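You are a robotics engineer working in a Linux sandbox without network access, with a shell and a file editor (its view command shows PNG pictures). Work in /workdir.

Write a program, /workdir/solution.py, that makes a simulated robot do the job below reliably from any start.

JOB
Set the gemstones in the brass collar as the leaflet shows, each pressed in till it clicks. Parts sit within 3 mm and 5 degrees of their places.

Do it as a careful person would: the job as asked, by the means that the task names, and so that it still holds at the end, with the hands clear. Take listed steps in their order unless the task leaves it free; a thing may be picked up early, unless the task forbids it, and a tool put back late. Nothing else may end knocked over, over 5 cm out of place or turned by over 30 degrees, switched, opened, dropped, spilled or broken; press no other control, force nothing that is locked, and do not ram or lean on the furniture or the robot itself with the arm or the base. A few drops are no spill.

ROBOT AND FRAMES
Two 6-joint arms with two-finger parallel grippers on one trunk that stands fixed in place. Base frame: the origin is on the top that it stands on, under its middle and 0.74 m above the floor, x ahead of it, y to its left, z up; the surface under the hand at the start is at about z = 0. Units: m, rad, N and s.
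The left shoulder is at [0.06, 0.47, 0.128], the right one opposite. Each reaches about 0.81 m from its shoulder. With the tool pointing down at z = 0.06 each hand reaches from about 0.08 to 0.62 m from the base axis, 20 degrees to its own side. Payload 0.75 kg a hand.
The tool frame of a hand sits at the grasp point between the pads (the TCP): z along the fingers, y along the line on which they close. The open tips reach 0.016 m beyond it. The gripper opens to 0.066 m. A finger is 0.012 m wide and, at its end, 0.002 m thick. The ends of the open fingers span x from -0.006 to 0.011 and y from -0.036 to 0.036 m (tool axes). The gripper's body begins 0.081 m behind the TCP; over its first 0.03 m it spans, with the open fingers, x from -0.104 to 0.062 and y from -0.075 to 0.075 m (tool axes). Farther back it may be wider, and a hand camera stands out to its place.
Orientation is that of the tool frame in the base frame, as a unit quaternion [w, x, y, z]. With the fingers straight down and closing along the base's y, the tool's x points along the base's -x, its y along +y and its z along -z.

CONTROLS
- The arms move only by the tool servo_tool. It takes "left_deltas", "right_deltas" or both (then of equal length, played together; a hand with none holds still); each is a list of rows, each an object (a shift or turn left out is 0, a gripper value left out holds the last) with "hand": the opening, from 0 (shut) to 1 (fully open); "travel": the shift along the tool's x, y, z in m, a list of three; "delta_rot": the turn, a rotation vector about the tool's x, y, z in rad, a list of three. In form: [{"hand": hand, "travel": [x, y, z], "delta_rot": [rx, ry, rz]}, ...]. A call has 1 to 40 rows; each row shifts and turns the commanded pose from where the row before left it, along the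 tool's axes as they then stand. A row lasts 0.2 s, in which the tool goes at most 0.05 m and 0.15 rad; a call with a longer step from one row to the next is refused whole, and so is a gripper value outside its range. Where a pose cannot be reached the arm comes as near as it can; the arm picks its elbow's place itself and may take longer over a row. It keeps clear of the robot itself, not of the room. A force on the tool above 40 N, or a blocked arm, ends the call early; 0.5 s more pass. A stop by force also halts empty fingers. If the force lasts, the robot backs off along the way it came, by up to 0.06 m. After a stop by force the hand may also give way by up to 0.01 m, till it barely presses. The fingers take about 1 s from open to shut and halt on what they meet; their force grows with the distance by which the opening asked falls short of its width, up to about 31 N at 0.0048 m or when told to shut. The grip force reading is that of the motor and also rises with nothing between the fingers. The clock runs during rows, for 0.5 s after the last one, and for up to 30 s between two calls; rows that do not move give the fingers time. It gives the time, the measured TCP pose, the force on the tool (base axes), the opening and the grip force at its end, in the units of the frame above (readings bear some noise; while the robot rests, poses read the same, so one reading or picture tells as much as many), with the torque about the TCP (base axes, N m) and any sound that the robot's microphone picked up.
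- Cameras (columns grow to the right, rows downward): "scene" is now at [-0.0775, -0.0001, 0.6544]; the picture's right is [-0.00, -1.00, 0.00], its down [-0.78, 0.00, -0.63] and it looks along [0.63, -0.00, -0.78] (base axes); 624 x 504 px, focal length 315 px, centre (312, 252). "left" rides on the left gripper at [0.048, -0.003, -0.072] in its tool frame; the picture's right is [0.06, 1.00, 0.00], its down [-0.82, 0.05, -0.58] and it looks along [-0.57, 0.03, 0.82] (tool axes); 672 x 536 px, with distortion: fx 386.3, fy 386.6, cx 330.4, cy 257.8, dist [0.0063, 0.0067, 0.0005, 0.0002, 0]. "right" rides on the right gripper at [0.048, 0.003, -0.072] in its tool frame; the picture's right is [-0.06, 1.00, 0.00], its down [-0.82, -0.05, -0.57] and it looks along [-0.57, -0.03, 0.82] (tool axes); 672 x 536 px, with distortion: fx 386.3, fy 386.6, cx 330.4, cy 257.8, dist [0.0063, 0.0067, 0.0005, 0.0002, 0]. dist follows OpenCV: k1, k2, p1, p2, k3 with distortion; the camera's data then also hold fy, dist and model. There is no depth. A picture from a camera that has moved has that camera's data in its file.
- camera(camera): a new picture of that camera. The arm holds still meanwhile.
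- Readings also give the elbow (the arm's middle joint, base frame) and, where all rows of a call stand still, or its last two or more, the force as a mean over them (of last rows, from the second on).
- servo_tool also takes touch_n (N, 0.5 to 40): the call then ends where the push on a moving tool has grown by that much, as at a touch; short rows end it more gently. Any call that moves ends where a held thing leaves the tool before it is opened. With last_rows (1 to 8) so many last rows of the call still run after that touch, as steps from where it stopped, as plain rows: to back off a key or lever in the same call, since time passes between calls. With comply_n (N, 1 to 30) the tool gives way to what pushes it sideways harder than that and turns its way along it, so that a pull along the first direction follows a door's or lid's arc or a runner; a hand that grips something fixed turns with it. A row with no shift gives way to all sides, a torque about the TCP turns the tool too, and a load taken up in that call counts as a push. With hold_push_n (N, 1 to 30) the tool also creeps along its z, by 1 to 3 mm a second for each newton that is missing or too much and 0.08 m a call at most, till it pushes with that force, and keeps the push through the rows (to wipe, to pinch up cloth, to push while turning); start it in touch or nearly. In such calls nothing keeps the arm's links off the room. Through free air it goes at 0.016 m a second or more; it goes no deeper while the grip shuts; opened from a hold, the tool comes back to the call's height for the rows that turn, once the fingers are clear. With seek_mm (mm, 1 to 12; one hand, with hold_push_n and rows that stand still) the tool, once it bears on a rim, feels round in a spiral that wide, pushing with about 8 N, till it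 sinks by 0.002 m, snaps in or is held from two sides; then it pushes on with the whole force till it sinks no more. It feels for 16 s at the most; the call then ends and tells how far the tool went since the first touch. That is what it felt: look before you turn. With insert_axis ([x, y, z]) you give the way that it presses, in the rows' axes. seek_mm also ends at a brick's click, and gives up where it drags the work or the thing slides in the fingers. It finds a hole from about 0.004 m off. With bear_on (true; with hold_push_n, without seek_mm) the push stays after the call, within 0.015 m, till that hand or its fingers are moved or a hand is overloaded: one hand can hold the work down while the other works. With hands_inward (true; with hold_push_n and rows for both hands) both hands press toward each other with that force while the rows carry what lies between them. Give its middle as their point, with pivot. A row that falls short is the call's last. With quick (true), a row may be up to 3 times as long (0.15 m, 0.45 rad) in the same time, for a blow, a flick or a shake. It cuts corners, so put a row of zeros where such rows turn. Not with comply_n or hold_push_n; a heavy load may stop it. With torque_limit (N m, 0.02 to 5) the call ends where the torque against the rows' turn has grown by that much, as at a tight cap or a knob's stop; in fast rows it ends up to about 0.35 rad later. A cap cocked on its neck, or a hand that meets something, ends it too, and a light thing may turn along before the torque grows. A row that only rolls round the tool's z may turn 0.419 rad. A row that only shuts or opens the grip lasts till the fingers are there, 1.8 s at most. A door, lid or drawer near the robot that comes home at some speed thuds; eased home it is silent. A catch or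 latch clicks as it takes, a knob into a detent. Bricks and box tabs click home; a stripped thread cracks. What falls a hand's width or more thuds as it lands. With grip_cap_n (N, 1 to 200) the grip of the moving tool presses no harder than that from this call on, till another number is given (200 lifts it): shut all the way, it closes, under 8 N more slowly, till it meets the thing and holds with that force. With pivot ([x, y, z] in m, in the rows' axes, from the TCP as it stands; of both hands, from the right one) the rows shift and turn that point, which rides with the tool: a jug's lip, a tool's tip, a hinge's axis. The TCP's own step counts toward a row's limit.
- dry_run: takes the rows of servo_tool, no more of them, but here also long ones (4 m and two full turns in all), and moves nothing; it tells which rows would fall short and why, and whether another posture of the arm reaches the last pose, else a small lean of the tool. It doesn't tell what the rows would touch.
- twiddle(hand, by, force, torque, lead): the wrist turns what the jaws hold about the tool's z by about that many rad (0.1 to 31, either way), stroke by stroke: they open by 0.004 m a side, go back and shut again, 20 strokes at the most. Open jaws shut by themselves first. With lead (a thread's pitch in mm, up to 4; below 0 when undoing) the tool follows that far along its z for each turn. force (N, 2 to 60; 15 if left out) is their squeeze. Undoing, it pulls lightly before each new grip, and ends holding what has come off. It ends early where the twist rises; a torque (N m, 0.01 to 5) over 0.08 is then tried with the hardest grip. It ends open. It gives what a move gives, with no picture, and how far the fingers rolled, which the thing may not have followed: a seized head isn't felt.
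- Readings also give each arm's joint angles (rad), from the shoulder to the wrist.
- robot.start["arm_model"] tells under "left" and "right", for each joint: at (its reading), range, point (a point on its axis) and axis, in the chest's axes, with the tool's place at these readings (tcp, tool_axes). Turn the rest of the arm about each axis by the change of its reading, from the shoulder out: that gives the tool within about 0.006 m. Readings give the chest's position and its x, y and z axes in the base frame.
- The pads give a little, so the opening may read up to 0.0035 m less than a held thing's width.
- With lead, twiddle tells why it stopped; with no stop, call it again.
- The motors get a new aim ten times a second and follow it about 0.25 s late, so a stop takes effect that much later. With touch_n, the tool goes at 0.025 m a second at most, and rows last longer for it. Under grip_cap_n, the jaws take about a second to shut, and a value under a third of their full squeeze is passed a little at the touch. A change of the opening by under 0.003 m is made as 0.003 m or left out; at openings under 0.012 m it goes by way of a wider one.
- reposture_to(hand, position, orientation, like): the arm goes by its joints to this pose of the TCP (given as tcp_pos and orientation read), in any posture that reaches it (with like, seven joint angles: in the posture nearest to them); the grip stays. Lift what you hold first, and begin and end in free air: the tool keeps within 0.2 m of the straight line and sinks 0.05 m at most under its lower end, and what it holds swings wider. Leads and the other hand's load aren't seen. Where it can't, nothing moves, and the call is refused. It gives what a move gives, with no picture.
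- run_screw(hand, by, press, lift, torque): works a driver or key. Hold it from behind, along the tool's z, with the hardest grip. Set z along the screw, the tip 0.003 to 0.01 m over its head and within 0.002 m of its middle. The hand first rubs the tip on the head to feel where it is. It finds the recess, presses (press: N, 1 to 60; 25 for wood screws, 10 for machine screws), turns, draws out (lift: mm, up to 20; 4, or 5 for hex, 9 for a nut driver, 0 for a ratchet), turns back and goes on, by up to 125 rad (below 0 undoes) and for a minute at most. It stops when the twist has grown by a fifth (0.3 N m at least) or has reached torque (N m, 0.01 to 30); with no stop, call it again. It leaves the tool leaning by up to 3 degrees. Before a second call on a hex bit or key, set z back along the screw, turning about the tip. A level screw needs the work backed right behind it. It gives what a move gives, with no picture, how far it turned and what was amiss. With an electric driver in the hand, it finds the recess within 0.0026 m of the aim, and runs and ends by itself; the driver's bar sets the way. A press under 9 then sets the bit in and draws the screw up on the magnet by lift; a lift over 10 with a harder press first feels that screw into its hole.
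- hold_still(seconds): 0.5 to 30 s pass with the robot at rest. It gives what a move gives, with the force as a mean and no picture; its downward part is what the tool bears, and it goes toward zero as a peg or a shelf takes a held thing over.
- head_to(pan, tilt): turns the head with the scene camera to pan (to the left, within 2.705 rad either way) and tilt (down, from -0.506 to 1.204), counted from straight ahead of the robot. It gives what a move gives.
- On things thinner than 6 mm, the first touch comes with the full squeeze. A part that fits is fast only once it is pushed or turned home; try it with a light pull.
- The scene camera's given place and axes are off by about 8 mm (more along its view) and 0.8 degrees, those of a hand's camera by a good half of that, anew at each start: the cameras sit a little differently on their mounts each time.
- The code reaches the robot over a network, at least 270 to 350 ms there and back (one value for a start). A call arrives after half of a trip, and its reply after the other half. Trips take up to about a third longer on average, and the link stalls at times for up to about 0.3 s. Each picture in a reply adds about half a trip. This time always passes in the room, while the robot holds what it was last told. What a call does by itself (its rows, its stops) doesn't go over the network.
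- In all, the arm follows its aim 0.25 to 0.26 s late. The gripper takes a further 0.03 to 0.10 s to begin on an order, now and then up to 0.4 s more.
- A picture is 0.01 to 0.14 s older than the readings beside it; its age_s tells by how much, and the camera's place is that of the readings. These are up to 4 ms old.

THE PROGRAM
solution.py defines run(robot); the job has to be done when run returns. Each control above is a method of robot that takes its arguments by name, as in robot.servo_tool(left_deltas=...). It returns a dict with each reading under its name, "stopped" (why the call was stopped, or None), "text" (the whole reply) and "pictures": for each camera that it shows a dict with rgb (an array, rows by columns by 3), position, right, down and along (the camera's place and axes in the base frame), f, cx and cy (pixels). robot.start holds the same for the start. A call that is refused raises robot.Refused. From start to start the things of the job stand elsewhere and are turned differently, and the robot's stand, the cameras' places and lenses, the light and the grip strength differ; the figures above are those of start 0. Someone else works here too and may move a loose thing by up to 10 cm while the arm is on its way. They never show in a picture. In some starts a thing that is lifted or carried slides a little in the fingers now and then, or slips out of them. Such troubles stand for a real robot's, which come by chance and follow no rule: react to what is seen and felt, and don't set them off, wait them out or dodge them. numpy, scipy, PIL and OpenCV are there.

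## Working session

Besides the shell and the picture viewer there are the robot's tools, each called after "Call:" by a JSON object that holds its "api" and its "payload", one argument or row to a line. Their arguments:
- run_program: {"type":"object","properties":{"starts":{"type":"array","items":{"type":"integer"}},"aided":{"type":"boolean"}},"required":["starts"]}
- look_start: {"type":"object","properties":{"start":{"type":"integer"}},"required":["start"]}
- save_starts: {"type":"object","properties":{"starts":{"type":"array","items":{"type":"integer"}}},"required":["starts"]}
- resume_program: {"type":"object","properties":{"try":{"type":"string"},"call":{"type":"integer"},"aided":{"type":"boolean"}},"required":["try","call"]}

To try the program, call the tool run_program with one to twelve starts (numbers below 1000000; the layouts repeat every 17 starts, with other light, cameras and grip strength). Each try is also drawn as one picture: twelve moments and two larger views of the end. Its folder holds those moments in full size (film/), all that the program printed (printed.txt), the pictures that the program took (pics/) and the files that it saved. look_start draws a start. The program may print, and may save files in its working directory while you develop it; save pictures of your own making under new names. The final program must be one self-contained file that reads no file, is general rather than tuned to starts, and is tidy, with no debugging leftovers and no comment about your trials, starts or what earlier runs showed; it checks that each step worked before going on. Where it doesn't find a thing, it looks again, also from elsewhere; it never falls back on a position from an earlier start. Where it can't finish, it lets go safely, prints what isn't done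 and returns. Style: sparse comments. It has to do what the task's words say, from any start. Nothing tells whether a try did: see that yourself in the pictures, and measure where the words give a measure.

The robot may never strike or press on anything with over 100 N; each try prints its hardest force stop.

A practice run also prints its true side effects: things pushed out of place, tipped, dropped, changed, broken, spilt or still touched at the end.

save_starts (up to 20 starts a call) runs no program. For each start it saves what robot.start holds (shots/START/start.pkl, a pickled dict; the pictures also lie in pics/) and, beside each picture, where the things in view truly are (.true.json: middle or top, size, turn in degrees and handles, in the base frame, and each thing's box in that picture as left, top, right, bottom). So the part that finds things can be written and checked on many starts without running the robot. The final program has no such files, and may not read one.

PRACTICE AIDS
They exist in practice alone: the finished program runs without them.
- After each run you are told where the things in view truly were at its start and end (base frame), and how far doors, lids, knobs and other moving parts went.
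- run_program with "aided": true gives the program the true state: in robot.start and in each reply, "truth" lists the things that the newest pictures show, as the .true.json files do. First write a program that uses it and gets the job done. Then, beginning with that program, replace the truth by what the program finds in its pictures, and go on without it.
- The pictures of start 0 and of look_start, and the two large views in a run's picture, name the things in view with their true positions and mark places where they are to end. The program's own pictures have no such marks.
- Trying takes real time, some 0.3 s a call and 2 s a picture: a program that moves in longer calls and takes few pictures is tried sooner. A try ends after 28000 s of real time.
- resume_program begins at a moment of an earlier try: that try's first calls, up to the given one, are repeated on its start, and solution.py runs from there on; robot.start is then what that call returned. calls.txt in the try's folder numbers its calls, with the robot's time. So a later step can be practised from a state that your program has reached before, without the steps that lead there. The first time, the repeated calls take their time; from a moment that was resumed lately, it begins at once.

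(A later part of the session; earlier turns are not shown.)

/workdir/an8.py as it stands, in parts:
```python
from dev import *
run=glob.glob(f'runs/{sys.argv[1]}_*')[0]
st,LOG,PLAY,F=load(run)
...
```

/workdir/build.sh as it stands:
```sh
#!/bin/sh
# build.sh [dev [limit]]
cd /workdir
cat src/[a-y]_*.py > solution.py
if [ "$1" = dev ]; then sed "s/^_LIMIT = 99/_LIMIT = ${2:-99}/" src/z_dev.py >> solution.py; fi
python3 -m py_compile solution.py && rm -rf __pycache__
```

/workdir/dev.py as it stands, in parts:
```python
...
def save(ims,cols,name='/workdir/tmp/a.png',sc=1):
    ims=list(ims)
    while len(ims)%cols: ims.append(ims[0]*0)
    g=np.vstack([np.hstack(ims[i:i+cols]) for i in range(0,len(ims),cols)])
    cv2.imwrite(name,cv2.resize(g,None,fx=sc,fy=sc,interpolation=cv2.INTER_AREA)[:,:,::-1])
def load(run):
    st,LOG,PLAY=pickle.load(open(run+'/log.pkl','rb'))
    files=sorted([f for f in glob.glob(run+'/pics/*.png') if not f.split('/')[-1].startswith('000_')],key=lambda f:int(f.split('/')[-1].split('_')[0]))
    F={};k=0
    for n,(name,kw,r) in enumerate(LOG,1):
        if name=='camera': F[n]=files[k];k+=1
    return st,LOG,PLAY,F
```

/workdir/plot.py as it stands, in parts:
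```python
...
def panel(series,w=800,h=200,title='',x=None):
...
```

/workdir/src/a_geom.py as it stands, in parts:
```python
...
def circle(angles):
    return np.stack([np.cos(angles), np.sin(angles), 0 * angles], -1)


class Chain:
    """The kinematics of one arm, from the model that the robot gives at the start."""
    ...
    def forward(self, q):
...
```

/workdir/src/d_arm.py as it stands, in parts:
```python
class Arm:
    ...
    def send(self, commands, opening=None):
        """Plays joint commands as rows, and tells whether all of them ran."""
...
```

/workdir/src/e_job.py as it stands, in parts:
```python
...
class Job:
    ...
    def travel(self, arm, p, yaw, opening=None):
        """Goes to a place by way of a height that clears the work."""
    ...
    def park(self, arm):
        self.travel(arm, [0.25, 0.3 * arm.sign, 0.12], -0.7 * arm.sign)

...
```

```bash
cd /workdir && grep -vE "^ *[0-9]+ +[lr] tip|move err|see_stone|  aim|  lower" runs/009_start5/notes.txt | sed -n 14,400p | cut -c1-330
```

```text
  36 LOOSE [('w', [150.5, -249.6]), ('w', [206.8, -250.0]), ('w', [192.5, -176.4]), ('w', [136.4, -176.0]), ('w', [94.2, -249.3]), ('w', [80.3, -176.5]), ('r', [250.6, 293.1]), ('b', [190.1, 341.4]), ('b', [311.2, 241.6]), ('g', [305.4, 347.8]), ('g', [253.6, 237.4]), ('g', [247.6, 347.5]), ('g', [196.1, 235.3])]
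  36 PICK left red [250.62, 293.08, 5.0]
  38   search red score 0.99 outline 0.92 off [1.62, -0.22, -3.62]
  40   search red score 0.98 outline 0.94 off [0.39, -0.7, -1.65]
  44 PICKED [-0.19, 0.0, 21.2]
  44 SETTING left 6 red
  47   search red score 0.98 outline 0.81 off [0.34, 0.01, -1.13]
  47   see_held [-0.19, 0.0, 21.2] -> [-0.24, 0.01, 20.88]
  47   see_collar True (115, 0.91) shift [-0.57, 0.85, 0.08] collar [262.83, 8.82, 4.84, 0.53]
  49   search red score 0.96 outline 0.93 off [0.34, 0.04, -0.47]
  49   see_held [-0.24, 0.01, 20.88] -> [-0.1, 0.04, 20.82]
  49   see_collar True (122, 0.88) shift [-0.08, -0.0, 0.06] collar [262.76, 8.89, 4.86, 0.52]
  50 LANDED (0, 0) [-0.05, -1.84, 2.98]
  51    TEXT stopped in row 5 (left hand): it sank and bears again, or is held from two sides; the commanded pose is now the measured one ['the left tool went since the first touch: [-0.0001, 0.0019, -0.0033]', 'heard: snap', 'stopped in row 5 (left hand): it sank and bears again, or is held from two sides; the commanded pose is
  51 SEEK [0.26, -0.59, -4.54] True 119.0 [2.9, -9.3, 2.8]
  52   search red score 0.96 outline 0.68 off [2.24, 0.35, -3.54]
  52   see_held [-0.1, 0.04, 20.82] -> [-0.1, 0.04, 20.82]
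  56   see_collar True (155, 0.92) shift [0.48, 0.66, -0.01] collar [262.27, 8.57, 8.81, 0.52]
  56   search red score 0.96 outline 0.93 off [-0.06, 1.84, 3.26]
  56 SET 6 red True seat [202.27, 8.04, 21.32]
  56 PICK left blue [311.22, 241.63, 5.0]
  58   search blue score 0.98 outline 0.92 off [1.92, -1.34, -1.89]
  60   search blue score 0.97 outline 0.96 off [0.43, -0.3, -0.71]
  65 PICKED [-0.7, -0.0, 20.56]
  65 SETTING left 8 blue
  68   search blue score 1.0 outline 0.97 off [0.25, -0.0, -0.79]
  68   see_held [-0.7, -0.0, 20.56] -> [-0.73, -0.01, 20.34]
  68   see_collar True (117, 0.94) shift [0.14, -0.18, -0.07] collar [262.21, 8.54, 9.53, 0.74]
  70   search blue score 1.0 outline 0.93 off [0.42, -0.06, -0.84]
  70   see_held [-0.73, -0.01, 20.34] -> [-0.65, -0.07, 20.17]
  70   see_collar True (107, 0.93) shift [-0.15, 0.1, -0.06] collar [262.24, 8.59, 9.56, 0.72]
  71 LANDED (1.5, 0) [1.69, -0.97, 1.66]
  72    TEXT None ['the left tool went since the first touch: [0.0009, 0.0054, -0.0025]']
  72 SEEK [2.92, 3.34, -3.59] False 167.8 [-0.9, 0.7, 6.9]
  73   search blue score 1.0 outline 1.0 off [-0.04, 0.1, -1.62]
  73   see_held [-0.65, -0.07, 20.17] -> [-1.02, 0.02, 19.21]
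  74 PUSH 18 [3.05, 2.85, -3.59] False
  75 PUSH 24 [3.05, 2.7, -3.6] False
  79   see_collar True (139, 0.93) shift [-1.03, -2.66, 0.01] collar [263.31, 10.09, -8.07, 0.71]
  79   search blue score 1.0 outline 0.92 off [0.74, 0.51, 2.32]
  79 SET 8 blue False seat [222.61, 61.23, 21.51]
  79 PICK left blue [190.15, 341.41, 5.0]
  81   search blue score 0.97 outline 0.93 off [1.08, -1.39, -2.28]
  83   search blue score 0.96 outline 0.9 off [0.53, -0.53, -1.24]
  87 PICKED [0.09, -0.0, 21.04]
  87 SETTING left 4 blue
  90   search blue score 1.0 outline 0.97 off [0.46, -0.01, -0.99]
  90   see_held [0.09, -0.0, 21.04] -> [0.17, -0.02, 20.83]
  90   see_collar True (111, 0.97) shift [-0.09, -0.05, -0.22] collar [263.48, 9.63, -9.45, 0.76]
  92   search blue score 1.0 outline 0.99 off [0.58, 0.03, -1.38]
  92   see_held [0.17, -0.02, 20.83] -> [0.22, 0.01, 20.51]
  92   see_collar True (122, 0.99) shift [-0.03, 0.02, -0.02] collar [263.4, 9.66, -9.97, 0.75]
  93 LANDED (0, 1.5) [0.83, 0.38, 1.63]
  94    TEXT stopped in row 5 (left hand): it sank and bears again, or is held from two sides; the commanded pose is now the measured one ['the left tool went since the first touch: [-0.0003, 0.0001, -0.001]', 'heard: snap', 'stopped in row 5 (left hand): it sank and bears again, or is held from two sides; the commanded pose is 
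  94 SEEK [0.88, -0.86, -4.03] True 211.3 [-1.2, 5.7, -0.9]
  95   search blue score 1.0 outline 0.76 off [2.66, -0.46, -3.81]
  95   see_held [0.22, 0.01, 20.51] -> [1.95, -0.47, 18.6]
  99   see_collar True (132, 0.95) shift [-0.08, 0.77, 0.05] collar [263.45, 9.18, -6.43, 0.76]
  99   search blue score 1.0 outline 0.92 off [-0.21, 0.02, 1.04]
  99 SET 4 blue True seat [222.01, -41.36, 21.56]
  99 PICK left green [253.64, 237.41, 5.0]
 101   search green score 0.92 outline 0.92 off [1.58, -2.18, -1.18]
 103   search green score 0.92 outline 0.93 off [0.73, -0.02, -0.32]
 108 PICKED [-0.34, 0.0, 20.79]
 108 SETTING left 12 green
 111   search green score 0.97 outline 0.99 off [-0.05, -0.14, 0.59]
 111   see_held [-0.34, 0.0, 20.79] -> [-0.21, -0.13, 21.0]
 111   see_collar True (67, 0.89) shift [-0.39, -0.21, -0.72] collar [263.51, 9.41, -7.2, 0.96]
 113   search green score 0.98 outline 0.93 off [-0.04, -0.06, 0.49]
 113   see_held [-0.21, -0.13, 21.0] -> [-0.1, -0.19, 21.17]
 113   see_collar True (73, 0.96) shift [-0.22, -0.04, -0.06] collar [263.54, 9.54, -7.22, 0.97]
 114 LANDED (-1.5, 0) [-0.76, -1.32, 1.74]
 115    TEXT None ['the left tool went since the first touch: [0.0011, 0.0003, -0.003]']
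 115 SEEK [0.74, -1.08, -5.37] False 262.9 [8.3, -4.6, 14.3]
 116   search green score 0.92 outline 0.81 off [0.63, 0.13, -4.05]
 116   see_held [-0.1, -0.19, 21.17] -> [-0.04, -0.07, 18.26]
 117 PUSH 18 [0.64, -1.13, -5.39] False
 118 PUSH 24 [0.72, -1.36, -5.38] False
 122   see_collar True (124, 0.98) shift [0.36, 1.52, -0.04] collar [263.16, 8.54, 0.18, 0.97]
 122   search green score 0.97 outline 0.85 off [0.27, -0.16, 1.28]
 122 SET 12 green False seat [312.68, 76.77, 21.77]
 122 PICK left green [196.08, 235.31, 5.0]
 124   search green score 0.91 outline 0.93 off [0.9, -1.47, -1.67]
 126   search green score 0.91 outline 0.9 off [0.51, -0.72, -0.84]
 131 PICKED [1.41, -0.0, 20.72]
 131 SETTING left 10 green
 134   search green score 0.99 outline 1.0 off [0.28, -0.02, -0.06]
 134   see_held [1.41, -0.0, 20.72] -> [1.63, -0.02, 20.78]
 134   see_collar True (111, 0.97) shift [0.04, 0.14, 0.12] collar [263.12, 8.46, 0.37, 0.99]
 136   search green score 0.96 outline 0.96 off [0.49, -0.03, -1.2]
 136   see_held [1.63, -0.02, 20.78] -> [1.68, -0.06, 20.5]
 136   see_collar True (103, 0.94) shift [-0.08, 0.05, 0.2] collar [263.17, 8.46, 0.98, 0.97]
 137 LANDED (0, -1.5) [1.05, -2.42, 1.27]
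 138    TEXT None ['the left tool went since the first touch: [0.0003, 0.0011, -0.0034]']
 138 SEEK [1.53, -1.55, -4.39] False 322.3 [-3.6, 7.7, 6.0]
 139   search green score 0.95 outline 0.94 off [-0.19, 0.02, -3.34]
 139   see_held [1.68, -0.06, 20.5] -> [1.19, -0.04, 17.77]
 140 PUSH 18 [2.1, -2.56, -5.88] False
 141 PUSH 24 [3.01, -3.34, -7.16] False
 145   see_collar True (160, 0.94) shift [1.35, -1.02, 0.12] collar [261.92, 9.91, 10.94, 0.95]
 145   search green score 0.93 outline 0.71 off [1.71, -2.47, 2.87]
 145 SET 10 green False seat [263.3, 85.65, 21.75]
 145 PICK left green [247.56, 347.47, 5.0]
 147   search green score 0.9 outline 0.92 off [1.2, -0.68, -1.39]
 149   search green score 0.91 outline 0.92 off [0.7, -0.39, -0.86]
 153 PICKED [1.08, -0.0, 21.18]
 156   search green score 0.98 outline 0.89 off [-0.37, -0.05, 0.62]
 156   see_held [1.08, -0.0, 21.18] -> [0.96, -0.04, 21.29]
 156   see_collar True (112, 0.79) shift [-0.24, 0.18, -0.54] collar [262.02, 9.79, 11.15, 0.94]
 158   search green score 0.98 outline 0.92 off [0.25, -0.03, -0.93]
 158   see_held [0.96, -0.04, 21.29] -> [0.9, -0.08, 21.02]
 158   see_collar True (83, 0.78) shift [0.08, -0.14, 0.21] collar [261.96, 9.87, 11.32, 0.98]
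 161 PICK right green [275.51, 0.77, 21.46]
 165   see_collar True (125, 0.86) shift [-0.97, 0.02, -0.15] collar [262.15, 10.04, 12.55, 0.99]
 165   search green score 0.99 outline 1.0 off [-0.29, 0.86, 0.26]
 167   see_collar True (98, 0.83) shift [-0.08, -0.0, 0.14] collar [262.24, 10.09, 12.65, 0.96]
 167   search green score 0.99 outline 1.0 off [0.08, 0.02, 0.23]
 172 PICKED [0.04, 0.0, 21.46]
 172 SETTING right 2 green
 175   search green score 0.92 outline 0.97 off [0.6, -0.03, -0.15]
 175   see_held [0.04, 0.0, 21.46] -> [0.53, -0.04, 21.52]
 175   see_collar True (110, 0.92) shift [0.63, 0.19, 0.41] collar [261.62, 10.2, 10.26, 1.02]
 177   search green score 0.88 outline 0.93 off [0.16, -0.0, -0.3]
 177   see_held [0.53, -0.04, 21.52] -> [0.58, -0.05, 21.46]
 177   see_collar True (108, 0.92) shift [-0.0, -0.04, 0.08] collar [261.58, 10.17, 10.11, 0.99]
 178 LANDED (2, 0) [0.93, -0.21, 3.37]
 179    TEXT stopped in row 5 (right hand): it sank and bears again, or is held from two sides; the commanded pose is now the measured one ['the right tool went since the first touch: [-0.0017, -0.002, -0.0015]', 'heard: snap', 'stopped in row 5 (right hand): it sank and bears again, or is held from two sides; the commanded pose
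 179 SEEK [-0.72, -2.05, -4.92] True 407.8 [-3.3, -3.0, -2.2]
 180   search green score 0.86 outline 0.94 off [0.54, 0.03, -1.39]
 180   see_held [0.58, -0.05, 21.46] -> [0.66, -0.07, 21.13]
 184   see_collar True (127, 0.93) shift [-1.15, 0.15, 0.05] collar [262.81, 9.52, 0.02, 0.98]
 184   search green score 0.95 outline 0.89 off [0.39, -0.26, 0.93]
 184 SET 2 green True seat [265.02, -66.2, 21.78]
 184 PICK left green [305.38, 347.83, 5.0]
 187   search green score 0.91 outline 0.94 off [1.17, -0.68, -1.63]
 189   search green score 0.92 outline 0.93 off [0.73, -0.0, -0.72]
 195 PICKED [0.74, -0.0, 19.51]
 198   search green score 0.98 outline 0.86 off [-0.49, -0.03, 0.58]
 198   see_held [0.74, -0.0, 19.51] -> [0.51, -0.03, 19.58]
 198   see_collar True (115, 0.81) shift [-0.29, -0.01, 0.16] collar [262.92, 9.44, -1.0, 1.01]
 200   search green score 0.98 outline 0.86 off [0.16, -0.01, -0.56]
 200   see_held [0.51, -0.03, 19.58] -> [0.46, -0.04, 19.42]
 200   see_collar True (81, 0.74) shift [-0.13, 0.08, -0.28] collar [262.96, 9.42, -1.38, 0.99]
 202 PICK right green [274.89, -0.34, 21.39]
 206   see_collar True (117, 0.81) shift [-0.46, -0.15, -0.53] collar [263.01, 9.5, -1.58, 1.01]
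 206   search green score 0.99 outline 1.0 off [-0.61, 1.03, 0.23]
 208   see_collar True (94, 0.79) shift [-0.06, 0.12, 0.06] collar [263.01, 9.5, -1.41, 1.0]
 208   search green score 0.99 outline 1.0 off [0.02, -0.22, 0.31]
 211 PICKED [-1.17, 0.0, 18.18]
 211 SETTING right 0 green
 214   search green score 0.79 outline 0.96 off [0.32, -0.09, -0.68]
 214   see_held [-1.17, 0.0, 18.18] -> [-1.1, -0.11, 18.01]
 214   see_collar True (64, 0.97) shift [-0.14, -0.08, -0.19] collar [263.01, 9.46, -1.24, 1.0]
 216   search green score 0.9 outline 0.88 off [0.34, 0.07, -0.81]
 216   see_held [-1.1, -0.11, 18.01] -> [-1.05, -0.07, 17.81]
 216   see_collar True (58, 0.95) shift [-0.08, 0.02, -0.13] collar [263.01, 9.44, -1.36, 1.01]
 217 LANDED (0, 2) [0.23, 4.01, 1.79]
 218    TEXT None ['the right tool went since the first touch: [0.0011, 0.0016, -0.0035]']
 218 SEEK [1.21, 5.84, -5.24] False 496.8 [-14.2, -19.5, 12.5]
 219   search green score 0.92 outline 0.85 off [-0.12, 0.09, -3.79]
 219   see_held [-1.05, -0.07, 17.81] -> [-1.43, -0.0, 14.56]
 220 PUSH 18 [1.31, 5.97, -5.26] False
 221 PUSH 24 [1.34, 6.03, -5.26] False
 225   see_collar True (101, 0.97) shift [-0.27, 1.51, -0.01] collar [263.25, 8.57, 9.32, 1.0]
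 225   search green score 0.91 outline 0.76 off [-0.03, 2.31, 2.37]
 225 SET 0 green False seat [313.41, -59.18, 21.8]
 225 PICK right white [192.55, -176.4, 5.0]
 227   search white score 0.99 outline 0.94 off [-1.49, -1.7, -1.13]
 229   search white score 0.99 outline 1.0 off [0.31, 0.46, -0.42]
 233 PICKED [-0.44, 0.0, 20.1]
 236   search white score 0.79 outline 0.88 off [0.04, -0.01, 0.1]
 236   see_held [-0.44, 0.0, 20.1] -> [-0.38, -0.01, 20.15]
 236   see_collar True (62, 0.94) shift [0.73, 0.69, 0.14] collar [262.83, 8.46, 15.36, 1.02]
 238   search white score 0.82 outline 0.9 off [-0.04, 0.01, 0.19]
 238   see_held [-0.38, -0.01, 20.15] -> [-0.36, 0.01, 20.21]
 238   see_collar True (42, 1.0) shift [-0.03, 0.13, -0.02] collar [262.86, 8.43, 15.04, 1.03]
 242 PICK left white [275.35, -0.13, 22.88]
 246   see_collar True (109, 0.85) shift [0.14, 0.45, 0.14] collar [262.77, 8.31, 17.06, 1.05]
 246   search white score 0.99 outline 0.92 off [0.37, -0.91, -0.42]
 248   see_collar True (83, 0.8) shift [-0.13, 0.03, 0.04] collar [262.81, 8.26, 17.79, 1.07]
 248   search white score 0.98 outline 0.96 off [0.38, -0.01, -0.27]
 252 PICKED [1.46, -0.0, 21.13]
 252 SETTING left 11 white
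 255   search white score 0.83 outline 0.93 off [0.32, -0.1, 1.03]
 255   see_held [1.46, -0.0, 21.13] -> [1.96, -0.1, 21.75]
 255   see_collar True (78, 0.94) shift [0.03, 0.04, -0.02] collar [262.77, 8.25, 17.87, 1.07]
 257   search white score 0.89 outline 0.6 off [5.35, 0.08, 3.23]
 257   see_held [1.96, -0.1, 21.75] -> [1.96, -0.1, 21.75]
 257   see_collar True (62, 0.9) shift [0.03, -0.0, -0.01] collar [262.76, 8.22, 17.92, 1.08]
 258 LANDED (0, 0) [-0.66, -0.15, 0.82]
 259    TEXT stopped in row 5 (left hand): it sank and bears again, or is held from two sides; the commanded pose is now the measured one ['the left tool went since the first touch: [0.0005, 0.0005, -0.0023]', 'heard: snap', 'stopped in row 5 (left hand): it sank and bears again, or is held from two sides; the commanded pose is 
 259 SEEK [0.36, 0.8, -5.22] True 583.6 [-1.4, 2.6, -2.1]
 260   search white score 0.87 outline 0.89 off [-0.77, -0.04, -0.41]
 260   see_held [1.96, -0.1, 21.75] -> [1.19, -0.13, 21.36]
 264   see_collar True (75, 0.94) shift [0.54, 0.28, -0.02] collar [262.21, 8.32, 24.58, 1.09]
 264   search white score 1.0 outline 0.93 off [-0.42, 0.07, -0.33]
 264 SET 11 white True seat [286.83, 85.02, 21.89]
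 264 PICK right white [136.36, -176.01, 5.0]
 267   search white score 1.0 outline 0.96 off [-0.94, -1.55, -1.2]
 269   search white score 1.0 outline 1.0 off [0.33, 0.3, -0.22]
 273 PICKED [-0.22, 0.0, 19.73]
 276   search white score 0.86 outline 0.92 off [0.38, -0.01, 0.38]
 276   see_held [-0.22, 0.0, 19.73] -> [0.2, -0.01, 20.0]
 276   see_collar True (66, 0.96) shift [-0.36, -0.28, -0.02] collar [262.42, 8.52, 25.77, 1.13]
 278   search white score 0.89 outline 0.88 off [-0.03, 0.01, 0.14]
 278   see_held [0.2, -0.01, 20.0] -> [0.21, 0.01, 20.04]
 278   see_collar True (40, 1.0) shift [0.06, 0.07, 0.1] collar [262.38, 8.49, 25.31, 1.13]
 282 PICK left white [274.15, 0.95, 22.64]
 286   see_collar True (111, 0.86) shift [-0.02, -0.04, 0.24] collar [262.39, 8.47, 25.2, 1.14]
 286   search white score 0.99 outline 0.96 off [0.7, -0.68, 0.07]
 288   see_collar True (87, 0.83) shift [0.01, -0.03, -0.02] collar [262.41, 8.44, 25.34, 1.15]
 288   search white score 0.99 outline 0.99 off [-0.06, -0.02, 0.11]
 293 PICKED [-0.15, 0.0, 20.08]
 293 SETTING left 9 white
 296   search white score 0.88 outline 0.72 off [0.48, -0.11, -0.93]
 296   see_held [-0.15, 0.0, 20.08] -> [-0.15, 0.0, 20.08]
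 296   see_collar True (92, 0.99) shift [0.07, -0.4, -0.05] collar [262.56, 8.37, 24.83, 1.15]
 298   search white score 0.88 outline 0.74 off [0.44, -0.11, -0.86]
 298   see_held [-0.15, 0.0, 20.08] -> [-0.15, 0.0, 20.08]
 298   see_collar True (75, 0.96) shift [-0.04, 0.03, -0.09] collar [262.58, 8.36, 24.58, 1.16]
 299 LANDED (1.0, 0) [1.83, -1.18, 1.27]
 300    TEXT None ['the left tool went since the first touch: [-0.0002, 0.0017, -0.0024]']
 300 SEEK [1.73, -0.14, -3.72] False 671.9 [-2.2, -0.2, 13.2]
 301   search white score 0.9 outline 0.79 off [-0.15, -0.16, -0.39]
 301   see_held [-0.15, 0.0, 20.08] -> [-0.38, -0.16, 19.88]
 302 PUSH 18 [1.7, -0.2, -3.74] False
 303 PUSH 24 [1.7, -0.19, -3.72] False
 307   see_collar True (83, 1.0) shift [-0.37, 0.04, 0.05] collar [262.96, 8.15, 21.46, 1.15]
 307   search white score 1.0 outline 0.94 off [0.07, -0.28, 0.52]
 307 SET 9 white False seat [240.82, 75.12, 21.95]
 307 PICK right white [80.32, -176.51, 5.0]
 310   search white score 1.0 outline 0.97 off [-0.63, -1.36, -0.72]
 312   search white score 0.99 outline 1.0 off [0.24, 0.62, -0.6]
 315 PICKED [-0.11, 0.0, 20.2]
 315 SETTING right 7 white
 318   search white score 0.83 outline 0.92 off [0.3, -0.0, -0.01]
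 318   see_held [-0.11, 0.0, 20.2] -> [0.15, -0.01, 20.27]
 318   see_collar True (63, 0.93) shift [0.05, -0.2, 0.06] collar [262.93, 8.22, 20.41, 1.17]
 320   search white score 0.84 outline 0.94 off [0.07, 0.01, -0.06]
 320   see_held [0.15, -0.01, 20.27] -> [0.19, -0.0, 20.27]
 320   see_collar True (49, 1.0) shift [-0.11, -0.01, 0.09] collar [262.91, 8.16, 20.57, 1.16]
 321 LANDED (0, -1.0) [-0.58, -2.41, -0.5]
 322    TEXT None ['the right tool went since the first touch: [0.0017, 0.0039, -0.0035]']
 322 SEEK [1.12, 2.15, -3.86] False 727.1 [-3.0, 10.0, 11.8]
 323   search white score 0.91 outline 0.92 off [0.08, 0.01, -2.05]
 323   see_held [0.19, -0.0, 20.27] -> [-0.11, -0.03, 19.06]
 324 PUSH 18 [1.22, 2.19, -3.9] False
 325 PUSH 24 [1.23, 2.24, -3.9] False
 329   see_collar True (60, 1.0) shift [-0.43, -0.66, -0.02] collar [263.28, 8.75, 21.51, 1.15]
 329   search white score 1.0 outline 0.93 off [0.24, 0.54, 2.24]
 329 SET 7 white False seat [208.01, 35.87, 21.95]
 329 PICK right white [206.76, -250.01, 5.0]
 331   search white score 0.99 outline 0.97 off [-1.3, -1.86, -0.62]
 333   search white score 0.99 outline 1.0 off [0.14, 0.43, -0.07]
 340 PICKED [0.28, 0.0, 20.85]
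 340 SETTING right 5 white
 343   search white score 0.95 outline 0.9 off [0.14, 0.05, 0.1]
 343   see_held [0.28, 0.0, 20.85] -> [0.42, 0.05, 20.93]
 343   see_collar True (71, 0.91) shift [0.26, -0.54, 0.49] collar [263.14, 8.92, 12.5, 1.12]
 345   search white score 0.95 outline 0.86 off [-0.01, 0.05, 0.01]
 345   see_held [0.42, 0.05, 20.93] -> [0.41, 0.1, 20.93]
 345   see_collar True (59, 0.95) shift [-0.18, -0.11, 0.1] collar [263.2, 8.9, 11.79, 1.1]
 346 LANDED (0, 1.5) [0.13, 1.75, 1.86]
 347    TEXT None ['the right tool went since the first touch: [-0.0009, -0.0023, -0.0041]']
 347 SEEK [-0.74, -0.07, -4.17] False 783.2 [-2.5, -14.6, 8.5]
 348   search white score 0.98 outline 0.92 off [-0.55, -0.28, -0.59]
 348   see_held [0.41, 0.1, 20.93] -> [-0.19, -0.19, 20.47]
 349 PUSH 18 [-0.52, 1.27, -4.45] False
 350 PUSH 24 [-0.51, 1.38, -4.45] False
 354   see_collar True (61, 1.0) shift [0.04, -0.09, 0.04] collar [263.16, 8.93, 11.24, 1.09]
 354   search white score 1.0 outline 0.93 off [-0.34, 0.89, 0.62]
 354 SET 5 white False seat [208.8, -19.99, 21.89]
 354 PICK right white [150.51, -249.63, 5.0]
 356   search white score 1.0 outline 0.94 off [-0.81, -1.94, -0.43]
 358   search white score 0.99 outline 1.0 off [0.17, -0.07, -0.08]
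 363 PICKED [0.51, 0.0, 20.53]
 363 SETTING right 3 white
 366   search white score 0.89 outline 0.86 off [-0.14, -0.01, 1.05]
 366   see_held [0.51, 0.0, 20.53] -> [0.66, 0.02, 20.9]
 366   see_collar True (83, 0.99) shift [0.13, -0.21, -0.16] collar [263.09, 9.07, 6.62, 1.11]
 368   search white score 0.8 outline 0.57 off [3.89, 0.19, 2.31]
 368   see_held [0.66, 0.02, 20.9] -> [0.66, 0.02, 20.9]
 368   see_collar True (63, 0.98) shift [-0.03, -0.09, -0.1] collar [263.11, 9.1, 6.19, 1.11]
 369 LANDED (-2, 0) [-2.24, 0.77, 1.69]
 370    TEXT stopped in row 5 (right hand): it sank and bears again, or is held from two sides; the commanded pose is now the measured one ['the right tool went since the first touch: [-0.0035, 0.0015, -0.0033]', 'stopped in row 5 (right hand): it sank and bears again, or is held from two sides; the commanded pose is now the mea
 370 SEEK [-5.15, 2.18, -4.56] False 833.7 [-3.1, -5.8, -2.5]
 371   search white score 0.93 outline 0.67 off [-0.31, -0.48, 4.42]
 371   see_held [0.66, 0.02, 20.9] -> [0.66, 0.02, 20.9]
 372 PUSH 18 [-4.99, 2.62, -4.58] False
 373 PUSH 24 [-4.87, 2.68, -4.56] False
 377   see_collar True (59, 1.0) shift [1.65, -0.45, 0.11] collar [261.53, 9.55, 5.36, 1.1]
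 377   search white score 0.85 outline 0.57 off [-1.47, 1.31, 1.2]
 377 SET 3 white False seat [241.2, -57.99, 21.9]
 377 PICK right white [94.23, -249.29, 5.0]
 379   search white score 0.1 outline 0.01 off [1.23, 1.61, -0.04]
 379 PICKED None
 379 Traceback (most recent call last):
  File "solution.py", line 1011, in run
    try: _run(_Spy(robot))
         ~~~~^^^^^^^^^^^^^
  File "solution.py", line 919, in run
    Job(robot).run()
    ~~~~~~~~~~~~~~^^
  File "solution.py", line 915, in run
    self.fill(k)
    ~~~~~~~~~^^^
  File "solution.py", line 899, in fill
    raise Failed('pick')
<run_path>.Failed: pick
```

View /workdir/runs/009_start5/film.png

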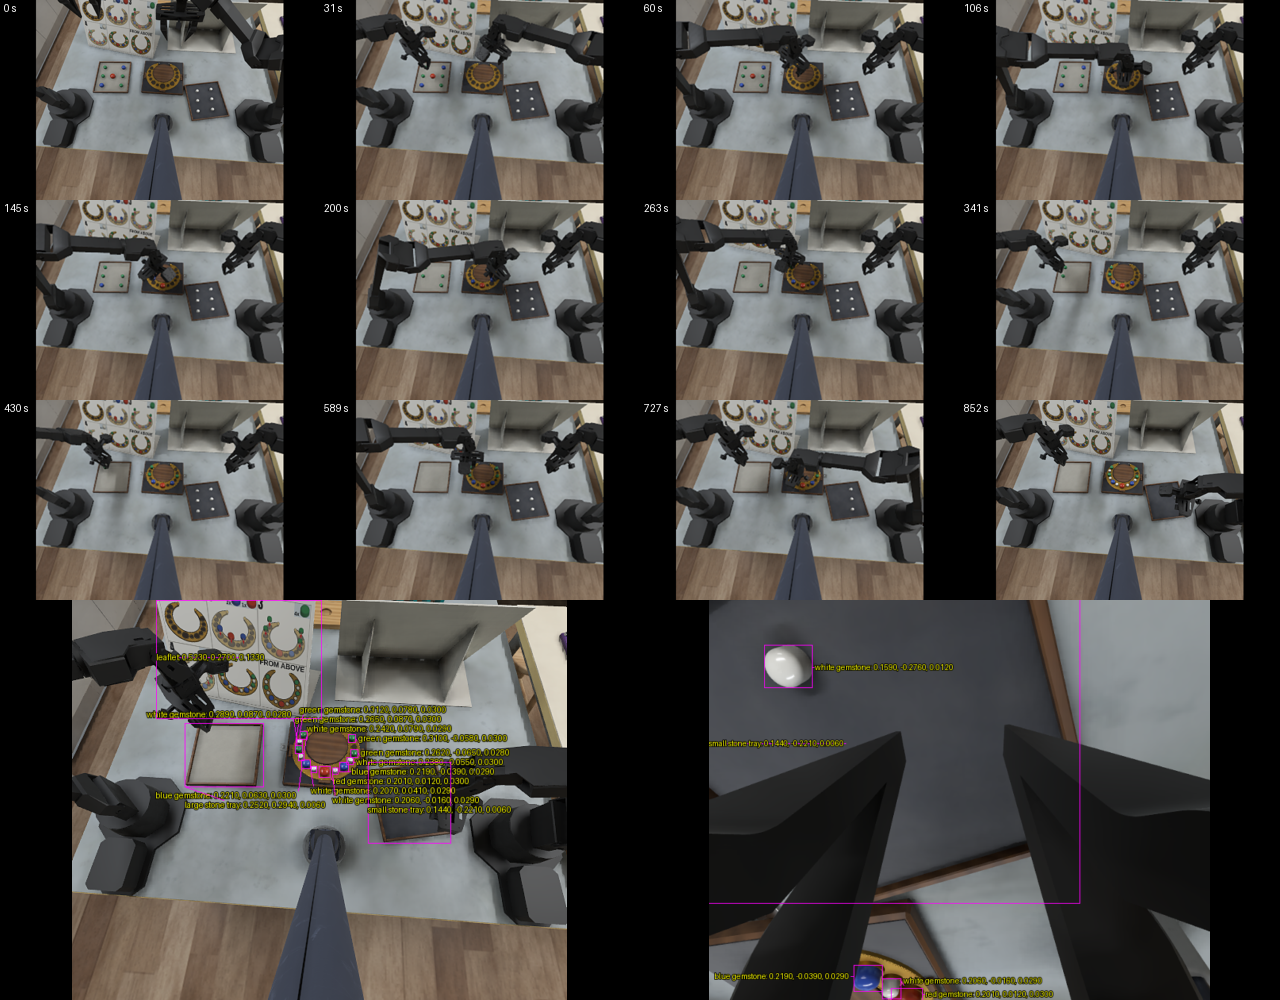

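```bash
cd /workdir && cat > src/x_exp.py <<'EOF'


def _exp(self):
    arm = self.left
    self.park(self.right)
    self.travel(arm, [0.22, 0.05, 0.07], -1.2)
    step = np.array([0.5, 1.5, 1.0, 1.0, 1.0, 1.0]) / 1000
    for way, count in ((1, 45), (-1, 45), (1, 45)):
        for _ in range(count):
            arm.send([arm.command + way * step * [1, 0, 0, 1, 1, 1]])
    for way, count in ((-1, 45), (1, 45), (-1, 45)):
        for _ in range(count):
            arm.send([arm.command + way * step * [0, 1, 1, 0, 0, 0]])
Job.run = _exp
EOF
./build.sh dev
```

```text
(no output)
```

Call:
{"api": "run_program", "payload": {
  "starts": [5]
}}

```text
start 5: the program ran to its end; ended at 309 s after 274 calls; force stops 0; side effects: none; picture: runs/010_start5/film.png
truly, at the start (base frame, m): red gemstone middle [0.252, 0.294, 0.014], turned -87.0 degrees; white gemstone middle [0.079, -0.176, 0.012], turned -79.0 degrees; white gemstone middle [0.093, -0.25, 0.012], turned -79.0 degrees; blue gemstone middle [0.313, 0.242, 0.013], turned -87.0 degrees; blue gemstone middle [0.191, 0.342, 0.013], turned -87.0 degrees; white gemstone middle [0.135, -0.177, 0.012], turned -79.0 degrees; white gemstone middle [0.149, -0.25, 0.012], turned -79.0 degrees; green gemstone middle [0.307, 0.349, 0.012], turned -87.0 degrees; green gemstone middle [0.197, 0.236, 0.012], turned -87.0 degrees; white gemstone middle [0.191, -0.177, 0.012], turned -79.0 degrees; white gemstone middle [0.205, -0.25, 0.012], turned -79.0 degrees; green gemstone middle [0.255, 0.238, 0.012], turned -87.0 degrees; green gemstone middle [0.249, 0.349, 0.012], turned -87.0 degrees; brass collar middle [0.263, 0.01, 0.024], turned -90.0 degrees; leaflet middle [0.523, 0.27, 0.133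], turned -100.0 degrees; large stone tray middle [0.252, 0.294, 0.006], turned -87.0 degrees
truly, at the end (base frame, m): red gemstone middle [0.252, 0.294, 0.014], turned -87.0 degrees; white gemstone middle [0.079, -0.176, 0.012], turned -79.0 degrees; white gemstone middle [0.093, -0.25, 0.012], turned -79.0 degrees; blue gemstone middle [0.313, 0.242, 0.013], turned -87.0 degrees; blue gemstone middle [0.191, 0.342, 0.013], turned -87.0 degrees; white gemstone middle [0.135, -0.177, 0.012], turned -79.0 degrees; white gemstone middle [0.149, -0.25, 0.012], turned -79.0 degrees; green gemstone middle [0.307, 0.349, 0.012], turned -87.0 degrees; green gemstone middle [0.197, 0.236, 0.012], turned -87.0 degrees; white gemstone middle [0.191, -0.177, 0.012], turned -79.0 degrees; white gemstone middle [0.205, -0.25, 0.012], turned -79.0 degrees; green gemstone middle [0.255, 0.238, 0.012], turned -87.0 degrees; green gemstone middle [0.249, 0.349, 0.012], turned -87.0 degrees; brass collar middle [0.263, 0.01, 0.024], turned -90.0 degrees; small stone tray middle [0.144, -0.221, 0.006], turned -79.0 degrees; large stone tray middle [0.252, 0.294, 0.006], turned -87.0 degrees
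```

```bash
cd /workdir && cat plot.py; cat > an9.py <<'EOF'
from dev import *
run=glob.glob(f'runs/{sys.argv[1]}_*')[0]
st,LOG,PLAY,F=load(run)
P=[p for p in PLAY if p[1]=='left'][1:]
Q=np.array([p[4] for p in P])*1000;C=np.array([p[5] for p in P])*1000
ims=[]
for j in (0,3,4,5,1,2):
    sl=slice(0,135) if j not in(1,2) else slice(135,None)
    c,q=C[sl,j],Q[sl,j];m=(c.max()+c.min())/2;s=420/(np.ptp(c)+20);off=np.mean(q-c)
    im=np.full((460,460,3),255,np.uint8)
    f=lambda a,b:(int(230+(a-m)*s),int(230-(b-m-off)*s))
    for g in range(-40,41,5):
        cv2.line(im,f(m+g,m+off-50),f(m+g,m+off+50),(225,225,225));cv2.line(im,f(m-50,m+off+g),f(m+50,m+off+g),(225,225,225))
    cv2.line(im,f(m-50,m+off-50),f(m+50,m+off+50),(0,0,0))
    for i in range(len(c)-1):
        col=[(255,0,0),(0,150,0),(0,0,255)][min(i//45,2)]
        cv2.line(im,f(c[i],q[i]),f(c[i+1],q[i+1]),col);cv2.circle(im,f(c[i],q[i]),2,col,-1)
    cv2.putText(im,f'j{j} off {off:.1f} grid 5',(5,20),0,0.6,(0,0,0),1);ims.append(im)
save(ims,3)
EOF
python3 an9.py 010
```

```text
import numpy as np,cv2
COL=[(200,60,0),(0,120,255),(0,160,0),(0,0,200),(160,0,160),(0,0,0)]
def panel(series,w=800,h=200,title='',x=None):
    im=np.full((h,w,3),255,np.uint8)
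    ys=np.concatenate([np.asarray(s,float) for s in series]);lo,hi=np.nanmin(ys),np.nanmax(ys);hi+=1e-9
    for k in range(5):
        v=lo+(hi-lo)*k/4;y=int(h-10-(h-25)*k/4);cv2.line(im,(50,y),(w,y),(220,220,220));cv2.putText(im,f'{v:.1f}',(2,y+4),0,0.4,(0,0,0))
    for s,c in zip(series,COL*3):
        s=np.asarray(s,float);xx=np.arange(len(s)) if x is None else np.asarray(x,float)
        X=55+(w-65)*(xx-xx.min())/max(1e-9,xx.max()-xx.min());Y=h-10-(h-25)*(s-lo)/(hi-lo)
        P=np.c_[X,Y].astype(np.int32);cv2.polylines(im,[P],False,c,1,cv2.LINE_AA)
        for p in P: cv2.circle(im,tuple(map(int,p)),2,c,-1)
    cv2.putText(im,title,(60,12),0,0.45,(0,0,0));return im
```

View /workdir/tmp/a.png

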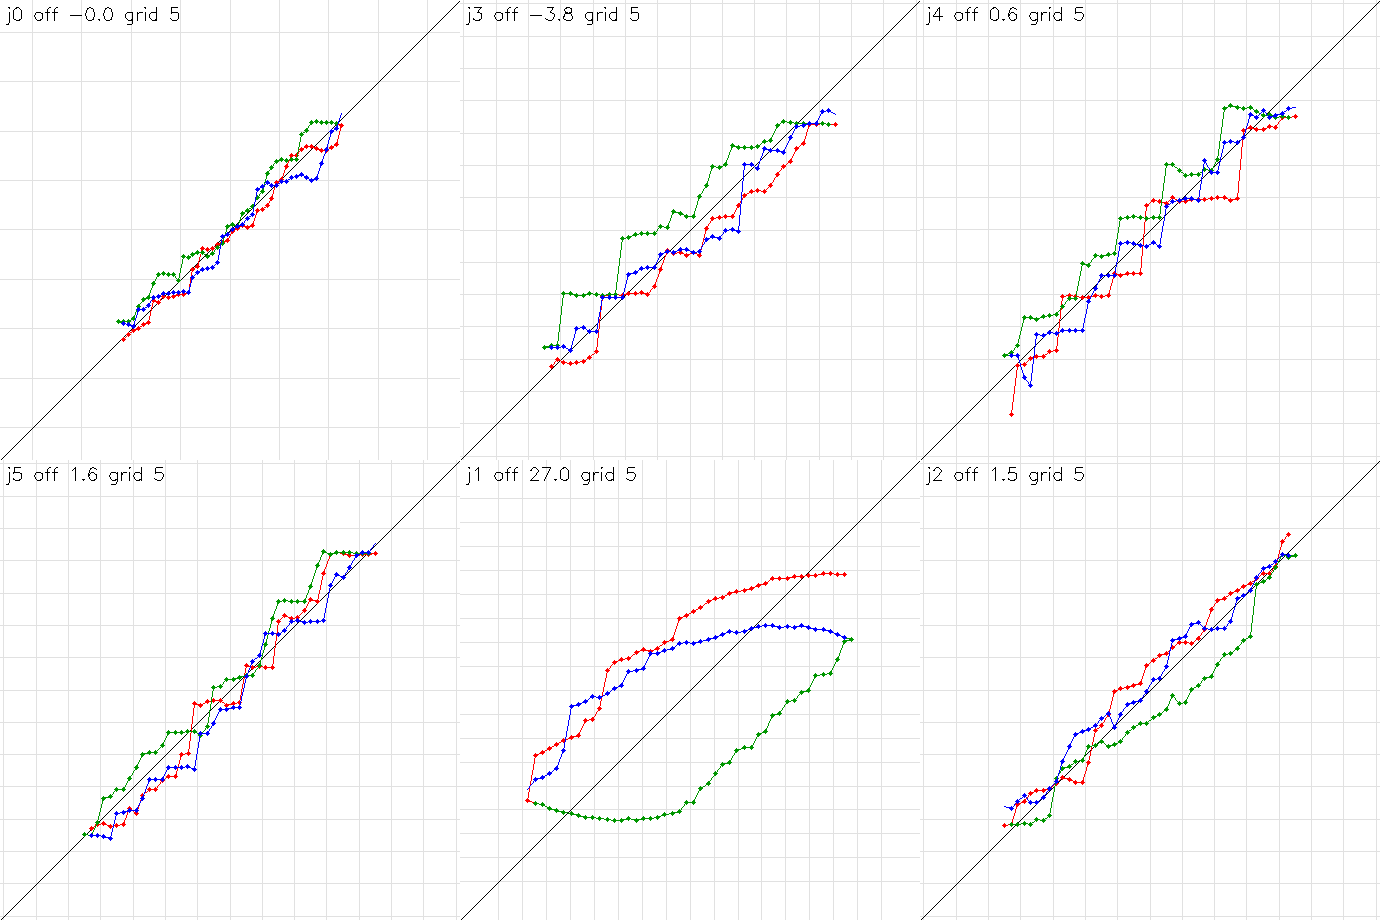

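```bash
cd /workdir && cat > an10.py <<'EOF'
from dev import *
from plot import panel
run=glob.glob(f'runs/{sys.argv[1]}_*')[0]
st,LOG,PLAY,F=load(run)
P=[p for p in PLAY if p[1]=='left'][1:]
ch=Chain(st,'left')
Q=np.array([p[4] for p in P]);C=np.array([p[5] for p in P])
T=np.array([ch.forward(p[4])[2].T@np.r_[LOG[p[0]-1][2]['left_force'],LOG[p[0]-1][2]['left_moment']] for p in P])
ims=[]
for j in range(6):
    lag=(Q-C)[:,j];a=np.polyfit(lag,T[:,j],1);res=T[:,j]-np.polyval(a,lag)
    print(j,'K',a,'res',res.std(),'tau std',T[:,j].std(),'ac',[round(np.corrcoef(res[k:],res[:-k])[0,1],2) for k in (1,2,3,5)],'lag std',lag.std()*1000)
    K=[60,120,160,25,30,20][j]
    ims.append(panel([lag*1000,T[:,j]/K*1000],1400,170,f'j{j} lag, tau/K'))
cv2.imwrite('tmp/a.png',np.vstack(ims))
EOF
python3 an10.py 010
```

```text
0 K [29.73453362 -0.06756047] res 0.2770133347637573 tau std 0.28034552075285246 ac [np.float64(0.27), np.float64(0.13), np.float64(0.14), np.float64(0.12)] lag std 1.4493422037801458
1 K [80.63951119 -1.25594505] res 0.950210944490037 tau std 1.4140591083778704 ac [np.float64(0.54), np.float64(0.31), np.float64(0.2), np.float64(0.01)] lag std 12.986393999810524
2 K [155.97713836  -0.18591712] res 2.0631750747159447 tau std 2.1301832602797868 ac [np.float64(0.5), np.float64(0.22), np.float64(0.11), np.float64(-0.08)] lag std 3.398474133453518
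3 K [32.23166035  0.06703937] res 0.1164026785053139 tau std 0.15037270273528724 ac [np.float64(0.24), np.float64(0.15), np.float64(0.13), np.float64(0.14)] lag std 2.9535078193825015
4 K [-19.75192699   0.11046219] res 1.1422305738352432 tau std 1.1452582329625502 ac [np.float64(0.63), np.float64(0.39), np.float64(0.27), np.float64(0.1)] lag std 4.213310892744662
5 K [ 4.28378492 -0.01970164] res 0.034066678993138255 tau std 0.03611276274279786 ac [np.float64(0.61), np.float64(0.52), np.float64(0.54), np.float64(0.42)] lag std 2.797299710085111
```

View /workdir/tmp/a.png

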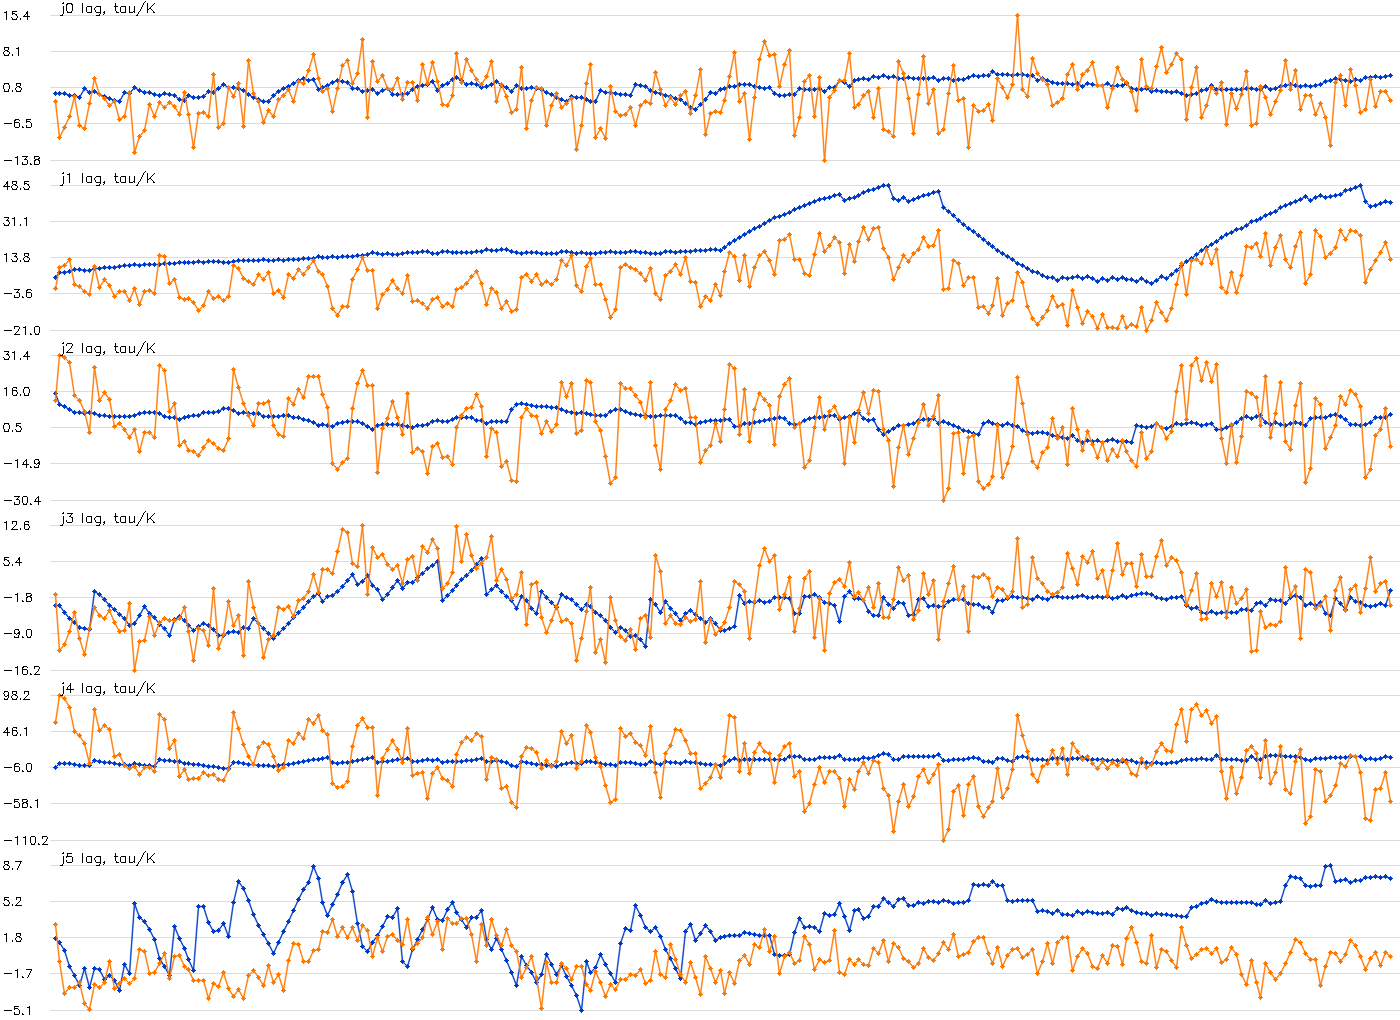

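```bash
cd /workdir && cat > src/x_exp.py <<'EOF'


def _exp(self):
    arm = self.left
    self.park(self.right)
    self.travel(arm, [0.22, 0.05, 0.07], -1.2)
    rng = np.random.default_rng(0)
    home = arm.q.copy()
    size = np.array([3, 0, 7, 8, 8, 0]) / 1000
    mid = np.array([0, 22, 5, -2, 1, 0]) / 1000
    for n in range(500):
        way = size * rng.uniform(-1, 1, 6) + 0.1 * (home - arm.q)
        c = arm.q + way - mid
        mode = n % 5
        kick = np.sign(way) * size
        rows = [[c], [c] * 4, [c + kick, c], [c + 2 * kick, c - kick, c + 0.5 * kick, c], [c + 1.5 * kick, c + 1.5 * kick, c, c]][mode]
        arm.send(rows)
Job.run = _exp
EOF
./build.sh dev
```

```text
(no output)
```

Call:
{"api": "run_program", "payload": {
  "starts": [5]
}}

```text
start 5: the program ran to its end; ended at 761 s after 504 calls; force stops 0; side effects: none; picture: runs/011_start5/film.png
truly, at the start (base frame, m): red gemstone middle [0.252, 0.294, 0.014], turned -87.0 degrees; white gemstone middle [0.079, -0.176, 0.012], turned -79.0 degrees; white gemstone middle [0.093, -0.25, 0.012], turned -79.0 degrees; blue gemstone middle [0.313, 0.242, 0.013], turned -87.0 degrees; blue gemstone middle [0.191, 0.342, 0.013], turned -87.0 degrees; white gemstone middle [0.135, -0.177, 0.012], turned -79.0 degrees; white gemstone middle [0.149, -0.25, 0.012], turned -79.0 degrees; green gemstone middle [0.307, 0.349, 0.012], turned -87.0 degrees; green gemstone middle [0.197, 0.236, 0.012], turned -87.0 degrees; white gemstone middle [0.191, -0.177, 0.012], turned -79.0 degrees; white gemstone middle [0.205, -0.25, 0.012], turned -79.0 degrees; green gemstone middle [0.255, 0.238, 0.012], turned -87.0 degrees; green gemstone middle [0.249, 0.349, 0.012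], turned -87.0 degrees; brass collar middle [0.263, 0.01, 0.024], turned -90.0 degrees; leaflet middle [0.523, 0.27, 0.133], turned -100.0 degrees; large stone tray middle [0.252, 0.294, 0.006], turned -87.0 degrees
truly, at the end (base frame, m): red gemstone middle [0.252, 0.294, 0.014], turned -87.0 degrees; white gemstone middle [0.079, -0.176, 0.012], turned -79.0 degrees; white gemstone middle [0.093, -0.25, 0.012], turned -79.0 degrees; blue gemstone middle [0.313, 0.242, 0.013], turned -87.0 degrees; blue gemstone middle [0.191, 0.342, 0.013], turned -87.0 degrees; white gemstone middle [0.135, -0.177, 0.012], turned -79.0 degrees; white gemstone middle [0.149, -0.25, 0.012], turned -79.0 degrees; green gemstone middle [0.307, 0.349, 0.012], turned -87.0 degrees; green gemstone middle [0.197, 0.236, 0.012], turned -87.0 degrees; white gemstone middle [0.191, -0.177, 0.012], turned -79.0 degrees; white gemstone middle [0.205, -0.25, 0.012], turned -79.0 degrees; green gemstone middle [0.255, 0.238, 0.012], turned -87.0 degrees; green gemstone middle [0.249, 0.349, 0.012], turned -87.0 degrees; brass collar middle [0.263, 0.01, 0.024], turned -90.0 degrees; small stone tray middle [0.144, -0.221, 0.006], turned -79.0 degrees; large stone tray middle [0.252, 0.294, 0.006], turned -87.0 degrees
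```

```bash
cd /workdir && cat > an11.py <<'EOF'
from dev import *
run=glob.glob(f'runs/{sys.argv[1]}_*')[0]
st,LOG,PLAY,F=load(run)
P=[p for p in PLAY if p[1]=='left'][1:]
mid=np.array([0,22,5,-2,1,0])
W=np.array([p[5]-p[2] for p in P])*1000+mid;D=np.array([p[4]-p[2] for p in P])*1000
rows=[]
for j in (0,2,3,4):
    row=[]
    for m in range(5):
        w,d=W[m::5,j],D[m::5,j];im=np.full((270,270,3),255,np.uint8);s=10 if j else 25
        f=lambda a,b:(int(135+a*s),int(135-b*s))
        for g in range(-15,16,5): cv2.line(im,f(g,-20),f(g,20),(220,220,220));cv2.line(im,f(-20,g),f(20,g),(220,220,220))
        cv2.line(im,f(-20,-20),f(20,20),(0,0,0))
        for a,b in zip(w,d): cv2.circle(im,f(a,b),2,(200,0,0),-1)
        a=np.polyfit(w,d,1)
        cv2.putText(im,f'j{j} m{m} k{a[0]:.2f} o{a[1]:.1f} s{np.std(d-np.polyval(a,w)):.1f}',(5,15),0,0.5,(0,0,0),1);row.append(im)
    rows+=row
save(rows,5)
EOF
python3 an11.py 011
```

```text
(no output)
```

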